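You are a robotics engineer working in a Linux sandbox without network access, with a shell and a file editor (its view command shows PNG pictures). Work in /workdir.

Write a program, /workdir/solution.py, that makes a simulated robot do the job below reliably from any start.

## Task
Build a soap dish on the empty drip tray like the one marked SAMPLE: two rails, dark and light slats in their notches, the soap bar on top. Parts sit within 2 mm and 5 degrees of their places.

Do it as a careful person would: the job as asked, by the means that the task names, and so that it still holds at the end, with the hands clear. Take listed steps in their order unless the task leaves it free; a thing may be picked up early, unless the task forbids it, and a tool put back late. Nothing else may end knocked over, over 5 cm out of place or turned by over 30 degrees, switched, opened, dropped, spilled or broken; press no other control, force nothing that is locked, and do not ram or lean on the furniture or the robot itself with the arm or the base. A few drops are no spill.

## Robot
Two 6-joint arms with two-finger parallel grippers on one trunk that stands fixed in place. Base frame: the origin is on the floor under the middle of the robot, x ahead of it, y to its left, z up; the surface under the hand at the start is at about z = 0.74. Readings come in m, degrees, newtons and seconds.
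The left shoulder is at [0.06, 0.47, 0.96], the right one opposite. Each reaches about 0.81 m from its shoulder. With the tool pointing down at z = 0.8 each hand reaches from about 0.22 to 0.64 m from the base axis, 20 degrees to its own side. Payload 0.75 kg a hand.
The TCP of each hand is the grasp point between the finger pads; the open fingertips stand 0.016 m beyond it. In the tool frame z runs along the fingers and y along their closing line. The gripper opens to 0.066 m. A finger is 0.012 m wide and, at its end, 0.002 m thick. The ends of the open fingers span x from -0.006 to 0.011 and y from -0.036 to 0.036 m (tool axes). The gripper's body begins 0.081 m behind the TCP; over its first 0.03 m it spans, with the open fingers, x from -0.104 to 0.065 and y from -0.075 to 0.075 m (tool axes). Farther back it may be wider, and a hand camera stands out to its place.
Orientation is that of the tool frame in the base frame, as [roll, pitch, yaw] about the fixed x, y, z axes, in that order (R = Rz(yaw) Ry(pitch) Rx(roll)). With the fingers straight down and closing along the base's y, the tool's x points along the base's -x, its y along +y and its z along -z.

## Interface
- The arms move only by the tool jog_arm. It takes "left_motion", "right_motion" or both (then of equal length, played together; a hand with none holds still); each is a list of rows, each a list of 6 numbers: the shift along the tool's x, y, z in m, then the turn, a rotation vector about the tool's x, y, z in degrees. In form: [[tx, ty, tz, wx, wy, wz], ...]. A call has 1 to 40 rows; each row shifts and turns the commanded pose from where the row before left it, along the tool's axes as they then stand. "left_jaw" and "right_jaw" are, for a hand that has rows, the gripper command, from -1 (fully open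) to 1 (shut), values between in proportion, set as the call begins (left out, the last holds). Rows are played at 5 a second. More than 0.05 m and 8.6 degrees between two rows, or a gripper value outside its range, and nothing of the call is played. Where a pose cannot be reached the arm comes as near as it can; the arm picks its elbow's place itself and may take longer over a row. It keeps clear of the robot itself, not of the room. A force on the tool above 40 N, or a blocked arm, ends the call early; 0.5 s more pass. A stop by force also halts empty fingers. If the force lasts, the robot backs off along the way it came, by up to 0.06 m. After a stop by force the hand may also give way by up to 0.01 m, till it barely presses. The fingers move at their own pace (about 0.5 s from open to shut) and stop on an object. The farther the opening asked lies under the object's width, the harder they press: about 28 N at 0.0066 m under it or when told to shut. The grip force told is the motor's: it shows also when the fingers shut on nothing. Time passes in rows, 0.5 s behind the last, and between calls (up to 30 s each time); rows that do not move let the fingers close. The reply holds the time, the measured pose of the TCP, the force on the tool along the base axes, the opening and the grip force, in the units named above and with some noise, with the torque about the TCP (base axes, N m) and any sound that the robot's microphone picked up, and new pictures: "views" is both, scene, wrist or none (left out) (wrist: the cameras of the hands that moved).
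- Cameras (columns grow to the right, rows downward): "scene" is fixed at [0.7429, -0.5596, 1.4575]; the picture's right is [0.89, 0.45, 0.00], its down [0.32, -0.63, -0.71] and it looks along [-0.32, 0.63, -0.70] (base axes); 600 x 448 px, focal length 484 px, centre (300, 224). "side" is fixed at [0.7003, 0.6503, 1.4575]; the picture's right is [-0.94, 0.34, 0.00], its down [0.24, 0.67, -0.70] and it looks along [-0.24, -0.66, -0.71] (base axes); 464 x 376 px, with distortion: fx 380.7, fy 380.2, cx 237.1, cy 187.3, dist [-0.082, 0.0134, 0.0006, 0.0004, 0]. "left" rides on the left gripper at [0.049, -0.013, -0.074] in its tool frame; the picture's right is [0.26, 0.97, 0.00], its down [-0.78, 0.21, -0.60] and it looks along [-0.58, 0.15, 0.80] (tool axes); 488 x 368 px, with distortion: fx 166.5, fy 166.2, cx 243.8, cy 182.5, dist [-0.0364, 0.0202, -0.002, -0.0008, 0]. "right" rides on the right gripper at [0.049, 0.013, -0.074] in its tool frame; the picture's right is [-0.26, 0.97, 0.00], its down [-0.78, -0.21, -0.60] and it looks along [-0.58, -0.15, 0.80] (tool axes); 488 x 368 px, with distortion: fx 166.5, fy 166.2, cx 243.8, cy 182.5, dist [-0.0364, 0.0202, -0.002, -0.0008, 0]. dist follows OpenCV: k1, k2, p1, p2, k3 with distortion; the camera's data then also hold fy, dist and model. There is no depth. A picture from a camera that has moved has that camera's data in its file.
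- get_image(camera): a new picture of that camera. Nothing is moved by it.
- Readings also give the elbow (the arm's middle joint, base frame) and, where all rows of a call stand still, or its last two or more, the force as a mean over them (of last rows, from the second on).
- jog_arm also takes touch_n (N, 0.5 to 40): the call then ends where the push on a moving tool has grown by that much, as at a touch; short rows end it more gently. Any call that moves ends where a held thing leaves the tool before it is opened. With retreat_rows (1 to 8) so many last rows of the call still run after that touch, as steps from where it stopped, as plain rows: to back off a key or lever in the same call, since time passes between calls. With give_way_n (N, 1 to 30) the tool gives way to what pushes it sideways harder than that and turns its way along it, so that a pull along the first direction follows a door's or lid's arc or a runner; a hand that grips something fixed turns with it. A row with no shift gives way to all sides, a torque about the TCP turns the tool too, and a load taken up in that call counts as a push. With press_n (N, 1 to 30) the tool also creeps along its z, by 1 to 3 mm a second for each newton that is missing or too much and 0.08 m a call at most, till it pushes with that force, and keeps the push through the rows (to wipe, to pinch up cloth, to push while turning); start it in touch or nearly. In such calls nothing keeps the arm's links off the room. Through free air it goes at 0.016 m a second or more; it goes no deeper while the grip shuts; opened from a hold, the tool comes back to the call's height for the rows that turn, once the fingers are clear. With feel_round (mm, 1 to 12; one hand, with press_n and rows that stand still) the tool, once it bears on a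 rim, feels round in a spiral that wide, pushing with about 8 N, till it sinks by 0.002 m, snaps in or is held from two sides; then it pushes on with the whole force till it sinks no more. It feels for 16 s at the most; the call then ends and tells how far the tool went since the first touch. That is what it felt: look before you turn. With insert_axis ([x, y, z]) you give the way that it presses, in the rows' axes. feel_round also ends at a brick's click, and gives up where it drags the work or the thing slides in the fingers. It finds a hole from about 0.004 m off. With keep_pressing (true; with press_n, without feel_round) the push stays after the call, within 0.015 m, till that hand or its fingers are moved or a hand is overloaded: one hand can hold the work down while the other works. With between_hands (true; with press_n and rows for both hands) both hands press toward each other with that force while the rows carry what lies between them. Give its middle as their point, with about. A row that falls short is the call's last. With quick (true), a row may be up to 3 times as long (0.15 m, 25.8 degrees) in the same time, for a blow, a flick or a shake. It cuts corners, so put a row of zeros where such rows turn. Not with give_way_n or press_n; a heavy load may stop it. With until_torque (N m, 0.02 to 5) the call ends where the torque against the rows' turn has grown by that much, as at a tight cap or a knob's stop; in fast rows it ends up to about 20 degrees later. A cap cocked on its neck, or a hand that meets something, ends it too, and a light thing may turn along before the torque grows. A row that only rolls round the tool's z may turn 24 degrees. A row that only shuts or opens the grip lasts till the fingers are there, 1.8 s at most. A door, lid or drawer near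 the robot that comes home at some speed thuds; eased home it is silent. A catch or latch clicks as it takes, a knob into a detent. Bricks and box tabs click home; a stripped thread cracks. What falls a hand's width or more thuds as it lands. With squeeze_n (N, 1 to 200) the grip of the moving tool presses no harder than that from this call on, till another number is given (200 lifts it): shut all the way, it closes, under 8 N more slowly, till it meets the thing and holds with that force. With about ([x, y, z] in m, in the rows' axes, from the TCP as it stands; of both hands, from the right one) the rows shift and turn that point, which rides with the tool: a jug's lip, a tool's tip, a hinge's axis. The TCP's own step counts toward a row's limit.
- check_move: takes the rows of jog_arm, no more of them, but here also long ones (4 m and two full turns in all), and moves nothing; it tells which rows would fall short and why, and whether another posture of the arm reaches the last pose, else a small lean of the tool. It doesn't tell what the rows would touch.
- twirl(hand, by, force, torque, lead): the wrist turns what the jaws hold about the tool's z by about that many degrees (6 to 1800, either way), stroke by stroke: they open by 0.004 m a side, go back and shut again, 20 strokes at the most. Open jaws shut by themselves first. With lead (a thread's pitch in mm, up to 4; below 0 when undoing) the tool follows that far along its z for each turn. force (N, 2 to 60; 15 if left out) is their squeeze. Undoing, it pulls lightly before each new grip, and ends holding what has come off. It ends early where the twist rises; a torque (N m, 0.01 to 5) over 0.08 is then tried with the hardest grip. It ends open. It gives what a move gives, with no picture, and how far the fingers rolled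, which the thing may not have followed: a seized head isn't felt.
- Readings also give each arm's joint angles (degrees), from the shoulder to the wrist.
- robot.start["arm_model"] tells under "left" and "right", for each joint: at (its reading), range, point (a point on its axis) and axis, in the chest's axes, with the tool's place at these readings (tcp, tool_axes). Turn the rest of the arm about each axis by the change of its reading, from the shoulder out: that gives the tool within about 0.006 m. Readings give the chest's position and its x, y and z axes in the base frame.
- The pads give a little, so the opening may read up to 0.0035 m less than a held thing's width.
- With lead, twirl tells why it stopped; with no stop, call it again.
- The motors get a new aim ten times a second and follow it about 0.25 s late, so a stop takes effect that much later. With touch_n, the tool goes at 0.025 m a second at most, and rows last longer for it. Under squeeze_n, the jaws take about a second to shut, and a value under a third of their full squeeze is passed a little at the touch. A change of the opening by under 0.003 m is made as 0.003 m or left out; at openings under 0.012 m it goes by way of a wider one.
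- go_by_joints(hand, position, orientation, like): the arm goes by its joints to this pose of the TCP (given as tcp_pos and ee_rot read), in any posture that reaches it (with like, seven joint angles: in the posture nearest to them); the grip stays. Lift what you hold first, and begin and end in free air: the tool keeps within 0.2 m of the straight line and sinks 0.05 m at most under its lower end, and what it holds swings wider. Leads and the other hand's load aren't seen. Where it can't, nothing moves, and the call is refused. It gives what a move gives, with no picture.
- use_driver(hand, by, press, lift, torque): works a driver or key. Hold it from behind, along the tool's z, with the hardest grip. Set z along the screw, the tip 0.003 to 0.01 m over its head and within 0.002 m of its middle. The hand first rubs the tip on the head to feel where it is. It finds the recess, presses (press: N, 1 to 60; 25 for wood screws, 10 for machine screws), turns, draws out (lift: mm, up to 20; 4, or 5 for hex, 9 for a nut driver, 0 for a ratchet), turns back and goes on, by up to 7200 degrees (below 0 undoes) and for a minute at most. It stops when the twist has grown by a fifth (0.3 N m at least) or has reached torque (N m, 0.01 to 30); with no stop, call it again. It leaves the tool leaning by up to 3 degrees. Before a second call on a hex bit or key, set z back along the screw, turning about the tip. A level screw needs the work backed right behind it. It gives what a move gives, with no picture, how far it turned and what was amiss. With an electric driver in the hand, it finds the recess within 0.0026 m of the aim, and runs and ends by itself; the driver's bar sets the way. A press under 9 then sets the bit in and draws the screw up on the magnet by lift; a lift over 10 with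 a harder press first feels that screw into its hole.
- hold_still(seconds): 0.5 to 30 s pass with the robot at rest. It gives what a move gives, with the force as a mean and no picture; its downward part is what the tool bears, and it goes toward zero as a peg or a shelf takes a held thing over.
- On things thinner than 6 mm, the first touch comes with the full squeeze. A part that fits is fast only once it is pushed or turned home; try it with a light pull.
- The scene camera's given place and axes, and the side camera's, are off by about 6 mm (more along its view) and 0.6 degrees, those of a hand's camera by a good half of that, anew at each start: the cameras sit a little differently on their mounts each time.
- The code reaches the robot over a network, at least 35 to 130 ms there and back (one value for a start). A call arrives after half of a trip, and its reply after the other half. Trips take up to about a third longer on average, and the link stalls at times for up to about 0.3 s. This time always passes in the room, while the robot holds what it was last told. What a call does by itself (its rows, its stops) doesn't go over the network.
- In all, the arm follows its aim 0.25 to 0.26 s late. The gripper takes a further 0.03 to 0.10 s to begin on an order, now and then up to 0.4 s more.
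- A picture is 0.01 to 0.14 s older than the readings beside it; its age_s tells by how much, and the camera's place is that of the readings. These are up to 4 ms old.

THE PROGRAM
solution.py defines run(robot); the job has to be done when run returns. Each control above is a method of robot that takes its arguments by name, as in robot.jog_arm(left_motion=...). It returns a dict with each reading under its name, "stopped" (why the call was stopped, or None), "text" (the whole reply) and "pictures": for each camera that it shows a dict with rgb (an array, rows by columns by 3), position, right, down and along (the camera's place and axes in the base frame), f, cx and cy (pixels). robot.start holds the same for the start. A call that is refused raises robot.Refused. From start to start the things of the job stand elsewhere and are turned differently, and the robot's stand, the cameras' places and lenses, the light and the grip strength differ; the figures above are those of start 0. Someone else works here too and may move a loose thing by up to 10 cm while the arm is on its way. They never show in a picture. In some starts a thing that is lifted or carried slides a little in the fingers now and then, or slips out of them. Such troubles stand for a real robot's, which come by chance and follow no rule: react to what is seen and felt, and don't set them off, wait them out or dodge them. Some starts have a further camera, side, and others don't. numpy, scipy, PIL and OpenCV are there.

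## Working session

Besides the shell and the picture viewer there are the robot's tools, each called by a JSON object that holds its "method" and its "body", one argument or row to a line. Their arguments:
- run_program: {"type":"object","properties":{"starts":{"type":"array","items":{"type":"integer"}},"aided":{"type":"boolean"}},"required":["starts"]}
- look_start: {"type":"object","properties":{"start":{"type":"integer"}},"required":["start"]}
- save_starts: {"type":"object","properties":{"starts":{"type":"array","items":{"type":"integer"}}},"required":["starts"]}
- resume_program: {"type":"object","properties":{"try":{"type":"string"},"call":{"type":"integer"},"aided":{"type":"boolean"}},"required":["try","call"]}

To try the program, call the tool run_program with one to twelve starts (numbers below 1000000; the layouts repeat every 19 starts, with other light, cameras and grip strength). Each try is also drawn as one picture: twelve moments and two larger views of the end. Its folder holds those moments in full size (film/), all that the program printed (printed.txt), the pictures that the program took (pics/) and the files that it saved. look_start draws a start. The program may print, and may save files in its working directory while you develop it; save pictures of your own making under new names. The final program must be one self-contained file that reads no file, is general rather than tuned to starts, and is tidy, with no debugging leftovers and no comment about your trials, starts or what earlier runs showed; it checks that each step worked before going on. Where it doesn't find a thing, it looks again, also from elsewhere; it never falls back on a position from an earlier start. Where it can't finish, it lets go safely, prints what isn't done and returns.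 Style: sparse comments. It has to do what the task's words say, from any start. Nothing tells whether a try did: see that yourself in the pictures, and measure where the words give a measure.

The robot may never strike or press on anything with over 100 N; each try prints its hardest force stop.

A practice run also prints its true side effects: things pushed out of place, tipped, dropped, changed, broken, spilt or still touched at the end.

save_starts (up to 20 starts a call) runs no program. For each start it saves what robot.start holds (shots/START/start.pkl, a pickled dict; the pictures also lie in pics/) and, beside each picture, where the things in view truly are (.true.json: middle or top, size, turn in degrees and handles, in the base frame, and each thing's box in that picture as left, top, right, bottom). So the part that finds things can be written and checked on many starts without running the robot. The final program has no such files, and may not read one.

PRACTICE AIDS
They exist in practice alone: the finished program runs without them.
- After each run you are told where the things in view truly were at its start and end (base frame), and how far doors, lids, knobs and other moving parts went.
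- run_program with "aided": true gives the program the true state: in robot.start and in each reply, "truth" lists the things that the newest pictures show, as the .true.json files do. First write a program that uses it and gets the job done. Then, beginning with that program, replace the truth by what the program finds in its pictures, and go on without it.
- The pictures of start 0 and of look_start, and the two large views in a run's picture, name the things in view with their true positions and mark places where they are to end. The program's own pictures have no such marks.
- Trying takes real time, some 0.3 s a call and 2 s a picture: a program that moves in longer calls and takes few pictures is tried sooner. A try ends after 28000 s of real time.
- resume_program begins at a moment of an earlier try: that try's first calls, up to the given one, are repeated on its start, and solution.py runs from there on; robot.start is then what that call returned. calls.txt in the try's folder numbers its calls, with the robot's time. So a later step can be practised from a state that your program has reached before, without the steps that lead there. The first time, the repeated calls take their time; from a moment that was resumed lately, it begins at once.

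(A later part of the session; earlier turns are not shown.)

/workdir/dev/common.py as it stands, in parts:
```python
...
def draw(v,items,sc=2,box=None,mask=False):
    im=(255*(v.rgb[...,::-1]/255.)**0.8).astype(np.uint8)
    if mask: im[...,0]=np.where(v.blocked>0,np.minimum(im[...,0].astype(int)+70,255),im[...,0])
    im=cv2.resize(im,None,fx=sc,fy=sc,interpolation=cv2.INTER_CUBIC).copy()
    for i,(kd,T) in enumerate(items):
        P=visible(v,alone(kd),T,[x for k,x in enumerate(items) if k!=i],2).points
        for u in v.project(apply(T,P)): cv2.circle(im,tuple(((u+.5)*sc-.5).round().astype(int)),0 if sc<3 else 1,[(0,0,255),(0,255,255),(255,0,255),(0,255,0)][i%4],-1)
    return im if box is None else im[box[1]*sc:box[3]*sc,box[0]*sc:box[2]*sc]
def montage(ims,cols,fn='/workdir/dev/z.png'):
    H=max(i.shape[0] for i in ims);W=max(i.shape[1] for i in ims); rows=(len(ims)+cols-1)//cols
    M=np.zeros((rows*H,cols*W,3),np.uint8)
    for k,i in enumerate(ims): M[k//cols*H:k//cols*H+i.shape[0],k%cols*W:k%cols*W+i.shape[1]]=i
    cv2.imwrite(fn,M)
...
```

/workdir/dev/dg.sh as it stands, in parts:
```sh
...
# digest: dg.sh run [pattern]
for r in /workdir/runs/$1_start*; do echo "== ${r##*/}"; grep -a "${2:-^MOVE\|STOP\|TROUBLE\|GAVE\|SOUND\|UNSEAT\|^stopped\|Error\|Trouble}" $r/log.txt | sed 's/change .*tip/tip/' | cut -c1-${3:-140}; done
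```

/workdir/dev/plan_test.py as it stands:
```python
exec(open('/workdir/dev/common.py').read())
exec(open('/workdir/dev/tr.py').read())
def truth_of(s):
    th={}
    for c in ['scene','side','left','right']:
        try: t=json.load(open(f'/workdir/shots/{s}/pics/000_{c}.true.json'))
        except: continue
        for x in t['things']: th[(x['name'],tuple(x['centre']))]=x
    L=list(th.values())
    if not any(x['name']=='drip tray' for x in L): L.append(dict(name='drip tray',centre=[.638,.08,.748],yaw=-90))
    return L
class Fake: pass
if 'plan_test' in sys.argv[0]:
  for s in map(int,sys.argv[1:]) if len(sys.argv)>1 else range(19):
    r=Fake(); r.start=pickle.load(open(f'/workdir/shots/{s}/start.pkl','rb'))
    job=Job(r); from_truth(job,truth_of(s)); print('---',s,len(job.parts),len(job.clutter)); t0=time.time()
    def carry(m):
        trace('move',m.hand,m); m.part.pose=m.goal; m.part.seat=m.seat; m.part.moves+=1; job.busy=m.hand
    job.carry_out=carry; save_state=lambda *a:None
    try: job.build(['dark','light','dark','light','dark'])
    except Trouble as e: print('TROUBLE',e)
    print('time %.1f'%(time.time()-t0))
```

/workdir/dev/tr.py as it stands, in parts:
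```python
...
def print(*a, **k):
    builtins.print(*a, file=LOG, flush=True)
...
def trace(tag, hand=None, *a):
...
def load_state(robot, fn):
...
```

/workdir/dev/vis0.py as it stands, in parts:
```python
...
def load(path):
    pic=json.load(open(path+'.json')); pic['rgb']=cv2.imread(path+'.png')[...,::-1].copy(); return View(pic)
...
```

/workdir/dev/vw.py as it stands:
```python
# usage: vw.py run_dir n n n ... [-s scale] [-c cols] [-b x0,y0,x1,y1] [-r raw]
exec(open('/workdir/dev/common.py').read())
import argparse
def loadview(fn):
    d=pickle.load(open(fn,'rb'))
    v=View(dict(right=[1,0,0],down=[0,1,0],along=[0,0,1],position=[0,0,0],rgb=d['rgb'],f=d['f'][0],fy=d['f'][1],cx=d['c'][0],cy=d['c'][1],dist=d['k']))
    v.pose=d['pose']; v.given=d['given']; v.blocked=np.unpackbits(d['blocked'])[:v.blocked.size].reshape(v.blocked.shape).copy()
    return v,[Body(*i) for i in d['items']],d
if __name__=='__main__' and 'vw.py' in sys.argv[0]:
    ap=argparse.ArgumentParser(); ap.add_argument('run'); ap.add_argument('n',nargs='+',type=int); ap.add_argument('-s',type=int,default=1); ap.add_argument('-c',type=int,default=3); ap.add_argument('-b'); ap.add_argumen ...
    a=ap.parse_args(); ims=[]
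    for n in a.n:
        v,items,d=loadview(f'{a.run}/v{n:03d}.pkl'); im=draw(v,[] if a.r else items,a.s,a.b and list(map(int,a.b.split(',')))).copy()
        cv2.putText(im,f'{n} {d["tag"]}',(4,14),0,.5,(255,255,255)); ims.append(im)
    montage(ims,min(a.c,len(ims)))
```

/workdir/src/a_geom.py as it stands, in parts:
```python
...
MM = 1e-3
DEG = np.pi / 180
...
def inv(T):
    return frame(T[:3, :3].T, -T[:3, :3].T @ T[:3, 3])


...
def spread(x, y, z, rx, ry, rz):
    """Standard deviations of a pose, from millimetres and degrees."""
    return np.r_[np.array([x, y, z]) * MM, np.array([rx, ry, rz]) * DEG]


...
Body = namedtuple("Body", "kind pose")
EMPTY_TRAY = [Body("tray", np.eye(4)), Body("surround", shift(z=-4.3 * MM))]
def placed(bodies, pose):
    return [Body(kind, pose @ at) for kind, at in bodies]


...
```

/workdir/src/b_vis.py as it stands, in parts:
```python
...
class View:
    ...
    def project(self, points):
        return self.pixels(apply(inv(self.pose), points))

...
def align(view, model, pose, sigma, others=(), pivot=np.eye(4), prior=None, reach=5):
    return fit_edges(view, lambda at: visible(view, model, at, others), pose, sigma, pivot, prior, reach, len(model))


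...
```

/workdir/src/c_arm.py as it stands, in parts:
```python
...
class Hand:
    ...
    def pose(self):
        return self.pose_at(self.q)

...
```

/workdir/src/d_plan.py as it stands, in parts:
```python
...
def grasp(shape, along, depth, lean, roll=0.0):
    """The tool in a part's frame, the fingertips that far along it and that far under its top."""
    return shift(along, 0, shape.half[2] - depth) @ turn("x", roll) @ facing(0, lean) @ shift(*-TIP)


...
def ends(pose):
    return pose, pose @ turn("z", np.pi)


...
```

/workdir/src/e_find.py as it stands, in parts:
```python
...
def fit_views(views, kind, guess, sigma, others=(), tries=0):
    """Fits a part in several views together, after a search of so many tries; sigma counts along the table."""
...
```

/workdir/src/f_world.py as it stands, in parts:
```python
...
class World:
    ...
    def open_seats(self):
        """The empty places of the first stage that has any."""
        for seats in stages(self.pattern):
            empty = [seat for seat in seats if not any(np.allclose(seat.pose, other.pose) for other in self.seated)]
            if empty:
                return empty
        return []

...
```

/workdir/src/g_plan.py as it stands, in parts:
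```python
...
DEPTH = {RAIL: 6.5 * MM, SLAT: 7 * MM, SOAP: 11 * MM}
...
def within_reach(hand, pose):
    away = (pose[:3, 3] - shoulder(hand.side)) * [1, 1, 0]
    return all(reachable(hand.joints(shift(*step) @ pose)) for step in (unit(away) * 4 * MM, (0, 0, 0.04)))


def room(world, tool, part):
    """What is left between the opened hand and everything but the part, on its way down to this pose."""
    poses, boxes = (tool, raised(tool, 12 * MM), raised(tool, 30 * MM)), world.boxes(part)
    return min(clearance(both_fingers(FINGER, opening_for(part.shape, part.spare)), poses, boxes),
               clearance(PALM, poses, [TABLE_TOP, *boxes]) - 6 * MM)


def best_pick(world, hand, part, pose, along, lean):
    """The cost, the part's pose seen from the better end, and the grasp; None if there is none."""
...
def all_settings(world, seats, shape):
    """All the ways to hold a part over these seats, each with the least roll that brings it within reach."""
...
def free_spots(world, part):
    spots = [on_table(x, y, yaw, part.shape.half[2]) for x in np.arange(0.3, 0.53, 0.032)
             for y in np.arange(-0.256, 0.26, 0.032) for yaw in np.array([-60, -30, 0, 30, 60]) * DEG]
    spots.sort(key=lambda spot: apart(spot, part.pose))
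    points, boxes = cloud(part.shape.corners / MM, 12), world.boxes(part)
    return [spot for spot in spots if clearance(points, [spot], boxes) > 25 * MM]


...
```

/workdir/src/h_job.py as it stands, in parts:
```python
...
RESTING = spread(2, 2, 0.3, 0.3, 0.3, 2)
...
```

```bash
cd /workdir; f() { sed -n "$2" runs/023_start$1/log.txt | grep -av "  down\|^WORLD\|^    " | sed 's/change .*tip/tip/;s/ err .* v/ v/' | cut -c1-140; }; f 8 '/^MOVE call 165/,/^UNSEAT/p' | tail -n 12; echo; f 8 '/^MOVE call 292/,/^TROUB/p' | tail -n 5; echo; grep -a -B4 "TROUBLE the light" runs/023_start3/log.txt | sed 's/change .*tip/tip/;s/ err .* v/ v/' | cut -c1-140; echo; grep -a -B3 "UNSEATED rail" runs/023_start6/log.txt | cut -c1-140; grep -a -B3 "UNSEATED light" runs/023_start2/log.txt | cut -c1-140; echo; for s in 2 3; do f $s '/^MOVE.*soap.*SEAT/,$p' | grep -a "MOVE\|step\|eased\|opened\|seat soap" | awk '!(/^  seat/ && last ~ /^  seat/) && !(/^  step/ && ++n%2==1) {print} {last=$0}'; done
```

```text
  tray left agree 0.85 inn [ 0.3  0.3  0.2  0.2  0.1 -0.1] v064
  held light agree 0.93 tip [1.3 0.2 1.9] lean 38.2 v065 TRUE [ 0. 23. 37.] -180.0 tilt 10 d [ 0.2  0.2 -1.1] 0.0
  step [0.1 2.8 3.8] F [-2.9  1.7  4.3] 
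  step [-0.5  0.1  1.9] F [-12.3  16.8   3.3] 
  step [0.5 2.3 2.5] F [-11.9  16.4   4.9] 
  eased [24.7 10.3 38.2] F [-13.2  14.9   3.7]
  opened [24.8  9.7 38.7] F [-9.6 12.2  3.7]
  tray left agree 0.77 inn [-2.   1.2 -1.1  0.1  0.1  0. ] v066
  tray left agree 0.85 inn [ 2.  -0.7  1.1  0.1  0.  -0.1] v067
  seat light agree 0.42 [-0.1  0.9  1.3 -0.8 -0.1 -0. ] v068 TRUE [ 0. 24. 22.] -180.0 tilt 39 d [-0.1  2.9 -1.7] -0.0
  seat light agree 0.86 [  0.6  -2.4   1.7 -38.8  -0.3   0.2] v069 TRUE [ 0. 24. 22.] -180.0 tilt 39 d [ 0.6 -0.4 -1.3] 0.2
UNSEATED light

  step [ 0.2 -2.5 11.5] F [20.2 14.9 -3.8] 
  step [ 0.2 -2.7 11.7] F [17.6 17.3 -5. ] 
  tray right agree 0.57 inn [-1.   1.3 -0.8 -0.3 -0.4  0.1] v102
  held dark agree 0.30 tip [ 4.  -0.   3.3] lean 42.5 v103 TRUE [-1. -6. 40.] 2.0 tilt 21 d [-2.1  0.3 -1.9] -2.4
TROUBLE the dark part is not seen in the fingers

  held light agree 0.75 tip [ 1.3  1.  17.5] lean 41.8 v069 TRUE [  -9. -230.    1.] -52.0 tilt 0 d [-2.5 -0.4 -0.1] 0.1
  down miss [-0.4  0.3 -0.5] F [3.1 2.3 2.5] gap 26.4
  shut miss [-1.  -0.1 -1.4] F [-0.2  0.1  3.6] gap 10.1
  held light agree 0.44 tip [0.9 0.  0.7] lean 43.0 v070 TRUE [ -12. -231.   28.] -52.0 tilt 1 d [-2.2 -0.7  0.4] -0.3
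TROUBLE the light part is not seen in the fingers

  tray left agree 0.83 inn [ 1.7 -2.1  1.1  0.3 -0.2 -0. ] err [ 0.3  0.1  0.2 -3.2  0.5  3.2] [ -1.1 -13.7   1.2] -0.25 v037
  seat rail agree 0.52 [ 0.1  0.8  0.6 -0.  -0.1  0.2] v038 TRUE [27. -4. 14.] -90.0 tilt 4 d [ 0.8  3.9 -3.4] 0.2
  seat rail agree 0.93 [ 4.4 -0.4  4.6 -4.  -3.6 -0.3] v039 TRUE [27. -4. 14.] -90.0 tilt 4 d [-0.4 -0.4  0.6] -0.2
UNSEATED rail
  tray right agree 0.75 inn [ 0.4 -0.3  0.8 -0.1 -0.  -0. ] err [ 0.1  0.2 -0.2 -1.7 -0.2 -1.5] [5.9 5.8 1.3] 0.1 v159
  seat light agree 0.69 [-0.1  0.3  0.3 -0.1  0.3 -0.2]  TRUE [ 1. 26. 19.] -1.0 tilt 0 d [-1.1  0.3  0.3] 0.8
  seat light agree 0.79 [ 0.1  0.2 -0.1 -0.1  0.  -0.2]  TRUE [  0. -26.  19.] 179.0 tilt 0 d [ 0.1  0.2 -0.1] 0.8
UNSEATED light

MOVE call 279 t 649 soap [-114.5  162. ] left cost 2.3 along -12 lean 42 pickroll 0 SEAT [ 0. -0.] yaw -90 roll 12.1
  step [ 0.2 -0.3 -1. ] F [-12.7   8.1   4.7] 
  eased [26.6  5.8 55.8] F [-5.5  3.4  1.8]
  opened [28.   7.1 51.1] F [ 5.  -3.   0.9]
  seat soap agree 0.83 [-0.  -1.8  0.  -0.1  0.1 -0.1] v108 TRUE [-3.  0. 40.] -90.0 tilt 0 d [1.2 0.  0. ] -0.1
MOVE call 310 t 719 soap [-1.8  0. ] right cost 2.8 along -12 lean 38 pickroll 10 SEAT [ 0. -0.] yaw 90 roll -7.6
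  step [ 0.9 -0.4 -0.2] F [-16.  -10.    4.2] 
  step [ 1.1  0.8 -0.1] F [-17.3 -10.3   2.3] 
  step [ 1.1  0.1 -0.6] F [ 1.5 -0.   3.8] 
  step [ 0.7 -1.3  0.8] F [-6.7 -4.3  2.4] 
  eased [-25.1   4.9  51.6] F [ 9.7  4.1 -0.4]
  opened [-24.8   5.   51.3] F [ 6.8  3.4 -0.6]
  seat soap agree 0.73 [ 1.5  3.  -0.  -0.   0.   0.5] v128 TRUE [-4.  2. 40.] -89.0 tilt 0 d [ 1.  -0.5 -0. ] -0.5
MOVE call 358 t 802 soap [-3.   1.5] right cost 2.4 along -12 lean 38 pickroll 10 SEAT [ 0. -0.] yaw 90 roll -7.6
  step [-0.4 -0.2 -0.8] F [-17.9 -10.4   4.6] 
  eased [-25.5   3.6  50.8] F [-18.9 -10.1   1.7]
  opened [-25.5   2.7  50.6] F [-6.7 -4.5  1.6]
  seat soap agree 0.79 [-0.4  1.4 -0.   0.   0.   0.2] v143 TRUE [-2.  0. 40.] -90.0 tilt 0 d [ 0.6 -0.4 -0. ] 0.2
MOVE call 385 t 856 soap [-1.4 -0.5] right cost 2.9 along 0 lean 38 pickroll 10 SEAT [ 0. -0.] yaw 90 roll -10.6
  step [ 1.9  1.7 -0.5] F [-6.1 -3.7  6.1] 
  step [-0.2  0.2 -0.9] F [-16.9 -11.3   6.4] 
  eased [-13.1   5.1  58. ] F [-10.7  -7.1   3.5]
  opened [-12.9   5.1  58. ] F [-10.4  -6.4   2.1]
  seat soap agree 0.80 [-0.3  1.2 -0.   0.1  0.  -0.3] v160 TRUE [-2.  0. 40.] -90.0 tilt 0 d [ 0.8 -0.3 -0. ] -0.3
MOVE call 248 t 611 soap [-31.6 220.7] left cost 0.8 along 0 lean 38 pickroll 10 SEAT [0. 0.] yaw -90 roll 7.6
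  step [ 2.1 -0.   0.1] F [-4.3  3.2  2.9] 
  step [ 0.9 -0.1 -0.3] F [-6.5  5.1  5.8] 
  step [ 1.5  0.7 -1.1] F [11.6 -5.8  5.2] 
  step [1.  3.6 0.1] F [-3.2  1.7  2.4] 
  eased [13.1 -1.8 53.1] F [-17.2   8.9   1.8]
  opened [13.  -1.5 52.4] F [10.  -5.6 -0.6]
  seat soap agree 0.77 [ 0.2  2.9 -0.  -0.   0.  -0.1] v110 TRUE [ 3.  0. 40.] 90.0 tilt 0 d [-0.1 -0.2 -0. ] -0.1
MOVE call 298 t 697 soap [ 2.9 -0.2] left cost 2.6 along 0 lean 38 pickroll -10 SEAT [0. 0.] yaw -90 roll 7.6
  step [ 0.3 -0.2 -3.1] F [-0.2  0.2  2.6] 
  eased [14.3  3.8 52.5] F [-10.2   5.9   1.6]
  opened [14.3  4.8 52.9] F [-0.7  0.5  0.7]
  seat soap agree 0.79 [ 0.  -2.8  0.   0.   0.   0.1] v125 TRUE [-4.  0. 40.] 90.0 tilt 0 d [ 1.2 -0.   0. ] 0.1
MOVE call 326 t 753 soap [-2.8 -0. ] left cost 1.1 along 0 lean 42 pickroll -5 SEAT [0. 0.] yaw -90 roll 6.1
  step [ 0.3 -0.4 -1.9] F [-9.2  4.4  3.5] 
  eased [15.2  3.  48.5] F [-14.2   7.6   2.2]
  opened [15.1  3.3 49. ] F [-1.9  1.2  0.8]
  seat soap agree 0.74 [-0.2 -1.8 -0.   0.   0.   0. ] v140 TRUE [-3.  0. 40.] 90.0 tilt 0 d [ 1.2  0.2 -0. ] 0.0
MOVE call 354 t 809 soap [-2.1  0. ] left cost 1.4 along -12 lean 38 pickroll -5 SEAT [0. 0.] yaw -90 roll 4.6
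  step [-0.1  2.   0.9] F [-4.7  2.6  1.4] 
  step [ 1.6  2.1 -1.6] F [-19.1  10.6   2.1] 
  step [0.8 1.8 1.4] F [-12.4   6.3   1.6] 
  step [0.1 0.8 0.9] F [ 2.1 -1.6  2.4] 
  eased [25.5  1.1 52.3] F [ 1.6 -1.4  0.1]
  opened [25.8  0.7 51.9] F [-5.1  2.9  0.9]
  seat soap agree 0.75 [-0.1 -0.1  0.  -0.   0.  -0. ] v161 TRUE [-1.  0. 40.] 90.0 tilt 0 d [0.9 0.1 0. ] -0.0
```

```bash
cd /workdir; grep -al "left the tool" runs/*/log.txt runs/*/printed.txt runs/*/calls.txt 2>/dev/null; grep -a -B3 "left the tool" $(grep -al "left the tool" runs/*/log.txt runs/*/printed.txt 2>/dev/null | head -n 3) | cut -c1-200 | head -n 14; python - <<'E'
exec(open('/workdir/dev/vw.py').read().split("if __name__")[0])
ims=[]
for run,n in (('023_start3',161),('023_start7',106)):
    v,items,d=loadview(f'runs/{run}/v{n:03d}.pkl'); c=v.project(items[0].pose[:3,3]).astype(int)
    ims.append(draw(v,items,5,(c[0]-70,max(c[1]-60,0),c[0]+70,c[1]+70)).copy())
montage(ims,2)
E
```

```text
runs/016_start0/printed.txt
  down miss [-1.7 -0.8 -1.2] F [-9.3  4.9  3.2] gap 66.1
  shut miss [-1.6 -1.2 -1.2] F [-3.1  2.1  4.5] gap 53.2
  held soap agree 0.50 change [ 4.8  0.8 -2.4  0.2  5.2 -0.3] z 41.8 tip [-15.2   0.1   0.9] lean 43.8 v052 TRUE [340. 248. 768.] 6.0 d [20.7  2.6 13.8] 0.3
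TROUBLE the left arm was stopped: stopped in row 6 (left hand): the held thing left the tool; the commanded pose is now the measured one
```

View /workdir/dev/z.png

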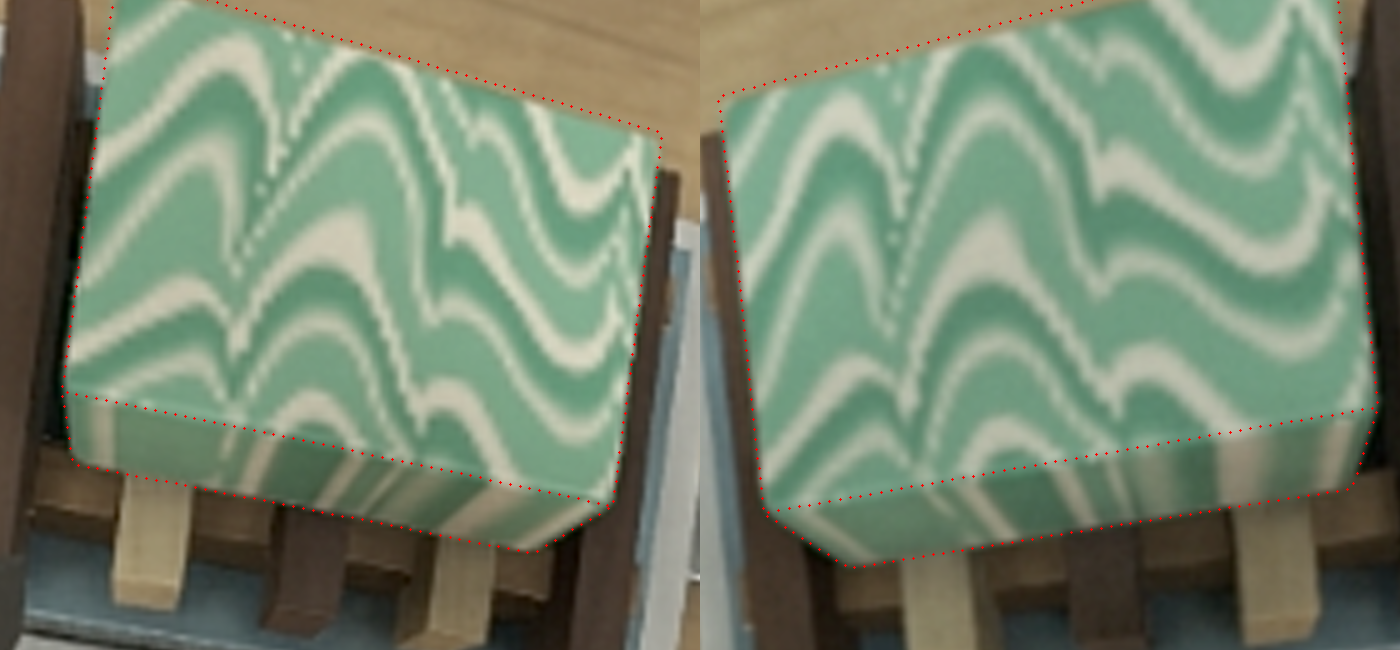

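```bash
cd /workdir; cat > dev/t26.py <<'E'
exec(open('/workdir/dev/vw.py').read().split("if __name__")[0])
cv2.setNumThreads(1); R=[]
for run in sorted(glob.glob('runs/02[23]_start*')):
  V=[]
  for fn in sorted(glob.glob(run+'/v*.pkl'))[70:]:
    d=pickle.load(open(fn,'rb'))
    if d['tag']=='tray' and any(k=='soap' and s is not None for k,P,s in d['parts']): V.append(fn)
  if '022' in run: V=V[:2]
  for a,b in zip(V[::2],V[1::2]):
    (v1,_,d),(v2,_,d2)=loadview(a),loadview(b); T=d['tray']
    P=[P for k,P,s in d['parts'] if k=='soap'][0]; seated=[Body(k,s) for k,_,s in d['parts'] if s is not None]
    others=placed(EMPTY_TRAY+[s for s in seated if s.kind!='soap'],T)
    tr={};
    for t in (d['truth'] or [])+(d2['truth'] or []): tr[(t['name'],tuple(t['centre']))]=t
    so=[t['centre'] for t in tr.values() if 'soap bar' in t['name'] and t['centre'][0]<.7]; ot=[t['centre'] for t in tr.values() if 'rail' in t['name']]; ty=[t['centre'] for t in tr.values() if 'drip' in t['name']]
    ref=np.mean([np.mean(ot,0)]*2*(len(ot)==2)+ty,0); true=(np.array(so[0])-ref)[:2]/MM
    f0=fit_views([v1,v2],'soap',P,RESTING,others); out=[f0.pose]
    for v in (v1,v2):
        f=align(v,EMPTY_TRAY+[s if s.kind!='soap' else Body('soap',inv(T)@f0.pose) for s in seated],T,spread(2,2,2,.7,.7,.7)); v.pose=T@inv(f.pose)@v.pose
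    out.append(fit_views([v1,v2],'soap',P,RESTING,others).pose)
    out.append(fit_views([v1,v2],'soap',P,spread(2,2,1.5,.3,.3,2),others).pose)
    e=np.array([(o-T)[:2,3]/MM-true for o in out]); R.append(e); print(a[5:],true,len(ot),len(ty),e.ravel(),'z %.1f'%((out[2]-P)[2,3]/MM))
R=np.array(R); print(R.mean(0).ravel(),R.std(0).ravel())
E
python dev/t26.py
```

```text
022_start1/v098.pkl [-1.33  0.67] 2 1 [-0.12 -0.07 -0.43  0.21 -0.45  0.18] z 0.1
023_start2/v106.pkl [-3.    0.33] 2 1 [ 1.19 -0.32  0.4  -0.42  0.98 -0.7 ] z -0.8
023_start2/v126.pkl [-4.  2.] 2 1 [ 0.98 -0.53  0.94 -0.44  0.84 -0.39] z -0.3
023_start2/v141.pkl [-2.  0.] 2 1 [ 0.64 -0.45  0.28 -0.48  0.36 -0.4 ] z -0.3
023_start2/v158.pkl [-2.  0.] 2 1 [ 0.81 -0.3   0.24 -0.3   0.3  -0.26] z -0.3
023_start3/v108.pkl [3.   0.33] 2 1 [-0.09 -0.49 -0.26 -0.34 -0.21 -0.36] z -0.1
023_start3/v123.pkl [-4.    0.33] 2 1 [ 1.23 -0.35  1.05 -0.47  1.08 -0.46] z -0.0
023_start3/v138.pkl [-3.  0.] 2 1 [1.22 0.21 0.95 0.22 1.   0.15] z -0.3
023_start3/v159.pkl [-1.    0.33] 2 1 [ 0.86 -0.21  0.79 -0.23  1.01 -0.11] z -0.4
023_start6/v117.pkl [1.   0.33] 2 1 [-0.36 -0.52 -0.39 -0.51 -0.29 -0.57] z -0.3
023_start7/v104.pkl [-1.  1.] 2 1 [ 0.8  -0.11  0.74  0.06  0.77  0.03] z -0.5
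[ 0.65 -0.28  0.39 -0.25  0.49 -0.26] [0.55 0.22 0.53 0.27 0.55 0.28]
```

```bash
cd /workdir; sed -i "s|f=align(v,EMPTY_TRAY+\[s if s.kind!='soap' else Body('soap',inv(T)@f0.pose) for s in seated\],T,spread(2,2,2,.7,.7,.7))|f=align(v,EMPTY_TRAY+[s for s in seated if s.kind!='soap'],T,spread(2,2,2,.7,.7,.7),[Body('soap',f0.pose)])|; s|spread(2,2,1.5,.3,.3,2)|spread(5,5,.3,.3,.3,2)|" dev/t26.py; python dev/t26.py; cat > dev/t27.py <<'E'
exec(open('/workdir/dev/plan_test.py').read().split("if 'plan_test'")[0])
job=load_state(Fake(),sys.argv[1]); w=job.world; trace('world')
seats=w.open_seats(); parts=[p for p in w.loose if p.kind==seats[0].kind]
S=list(all_settings(w,seats,parts[0].shape))
for s in sorted(S,key=lambda s:s.cost)[:8]: print(s.hand.name,'%.1f'%s.cost,s.along/MM,round(s.lean/DEG),round(s.roll/DEG))
for p in parts:
  for hand,along,lean in product(w.hands,(0,-26*MM,-52*MM),(15*DEG,27*DEG,42*DEG)):
    b=best_pick(w,hand,p,p.pose,along,lean); print(hand.name,along/MM,round(lean/DEG),b and round(b[0],1),[(within_reach(hand,e@grasp(p.shape,along,DEPTH[p.shape],lean)),round(room(w,e@grasp(p.shape,along,DEPTH[p.shape],lean),p)/MM)) for e in ends(p.pose)])
  print(len(free_spots(w,p)))
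E
python dev/t27.py $(ls runs/023_start5/state* | tail -n 1)
```

```text
022_start1/v098.pkl [-1.33  0.67] 2 1 [-0.12 -0.07 -0.61  0.31 -0.65  0.33] z -0.0
023_start2/v106.pkl [-3.    0.33] 2 1 [ 1.19 -0.32  0.57 -0.28  0.52 -0.27] z 0.0
023_start2/v126.pkl [-4.  2.] 2 1 [ 0.98 -0.53  0.78 -0.4   0.71 -0.36] z -0.0
023_start2/v141.pkl [-2.  0.] 2 1 [ 0.64 -0.45  0.13 -0.55  0.09 -0.57] z -0.0
023_start2/v158.pkl [-2.  0.] 2 1 [ 0.81 -0.3   0.25 -0.36  0.22 -0.37] z -0.0
023_start3/v108.pkl [3.   0.33] 2 1 [-0.09 -0.49 -0.26 -0.32 -0.2  -0.32] z -0.0
023_start3/v123.pkl [-4.    0.33] 2 1 [ 1.23 -0.35  1.68 -0.28  1.63 -0.28] z 0.0
023_start3/v138.pkl [-3.  0.] 2 1 [1.22 0.21 0.58 0.29 0.53 0.3 ] z -0.0
023_start3/v159.pkl [-1.    0.33] 2 1 [ 0.86 -0.21  0.6  -0.06  0.59 -0.06] z 0.0
023_start6/v117.pkl [1.   0.33] 2 1 [-0.36 -0.52 -0.44 -0.6  -0.43 -0.6 ] z -0.0
023_start7/v104.pkl [-1.  1.] 2 1 [ 0.8  -0.11  0.26  0.13  0.25  0.15] z -0.0
[ 0.65 -0.28  0.32 -0.19  0.3  -0.19] [0.55 0.22 0.61 0.3  0.59 0.31]
WORLD t 0 tray [595.3   0.7] 90.1 sample ('2.80', array([194.6,  10. ])) [-0.62, 0.08, -0.87, 0.14, -0.68] bottles [[-137.0, -316.0], [-47.0, -298.0], [49.0, -328.0]]
    soap 1.43 [ 84 216] 110 | dark 1.59 [-28 245] 151 | dark 1.68 [-132   17] 49 | light 1.50 [-116  163] 27 | dark 1.64 [-270  -16] 6 | rail 1.53 [  -2 -197] 58 | light 1.41 [-129 -144] 143 | rail* 1.27 [-27   0] 90
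right 4.0 -36.5 38 -13
right 4.2 -36.5 42 -13
right 4.5 -10.5 38 -19
right 4.7 -10.5 42 -19
right 4.8 -10.5 33 -19
right 5.0 -36.5 33 -15
right 6.1 -36.5 27 -16
right 6.6 -10.5 27 -22
left 0.0 15 None [(False, -6), (False, 33)]
left 0.0 27 None [(False, -6), (False, 28)]
left 0.0 42 None [(False, -6), (False, 9)]
left -26.0 15 None [(False, -6), (False, 36)]
left -26.0 27 None [(False, -6), (False, 3)]
left -26.0 42 None [(False, -6), (False, -6)]
left -52.0 15 None [(False, -6), (False, 16)]
left -52.0 27 None [(False, -6), (False, -6)]
left -52.0 42 None [(False, -6), (False, -6)]
right 0.0 15 None [(True, -6), (False, 33)]
right 0.0 27 None [(True, -6), (False, 28)]
right 0.0 42 None [(True, -6), (False, 9)]
right -26.0 15 None [(True, -6), (False, 36)]
right -26.0 27 None [(True, -6), (False, 3)]
right -26.0 42 None [(True, -6), (False, -6)]
right -52.0 15 None [(True, -6), (False, 16)]
right -52.0 27 None [(True, -6), (False, -6)]
right -52.0 42 None [(True, -6), (False, -6)]
265
```

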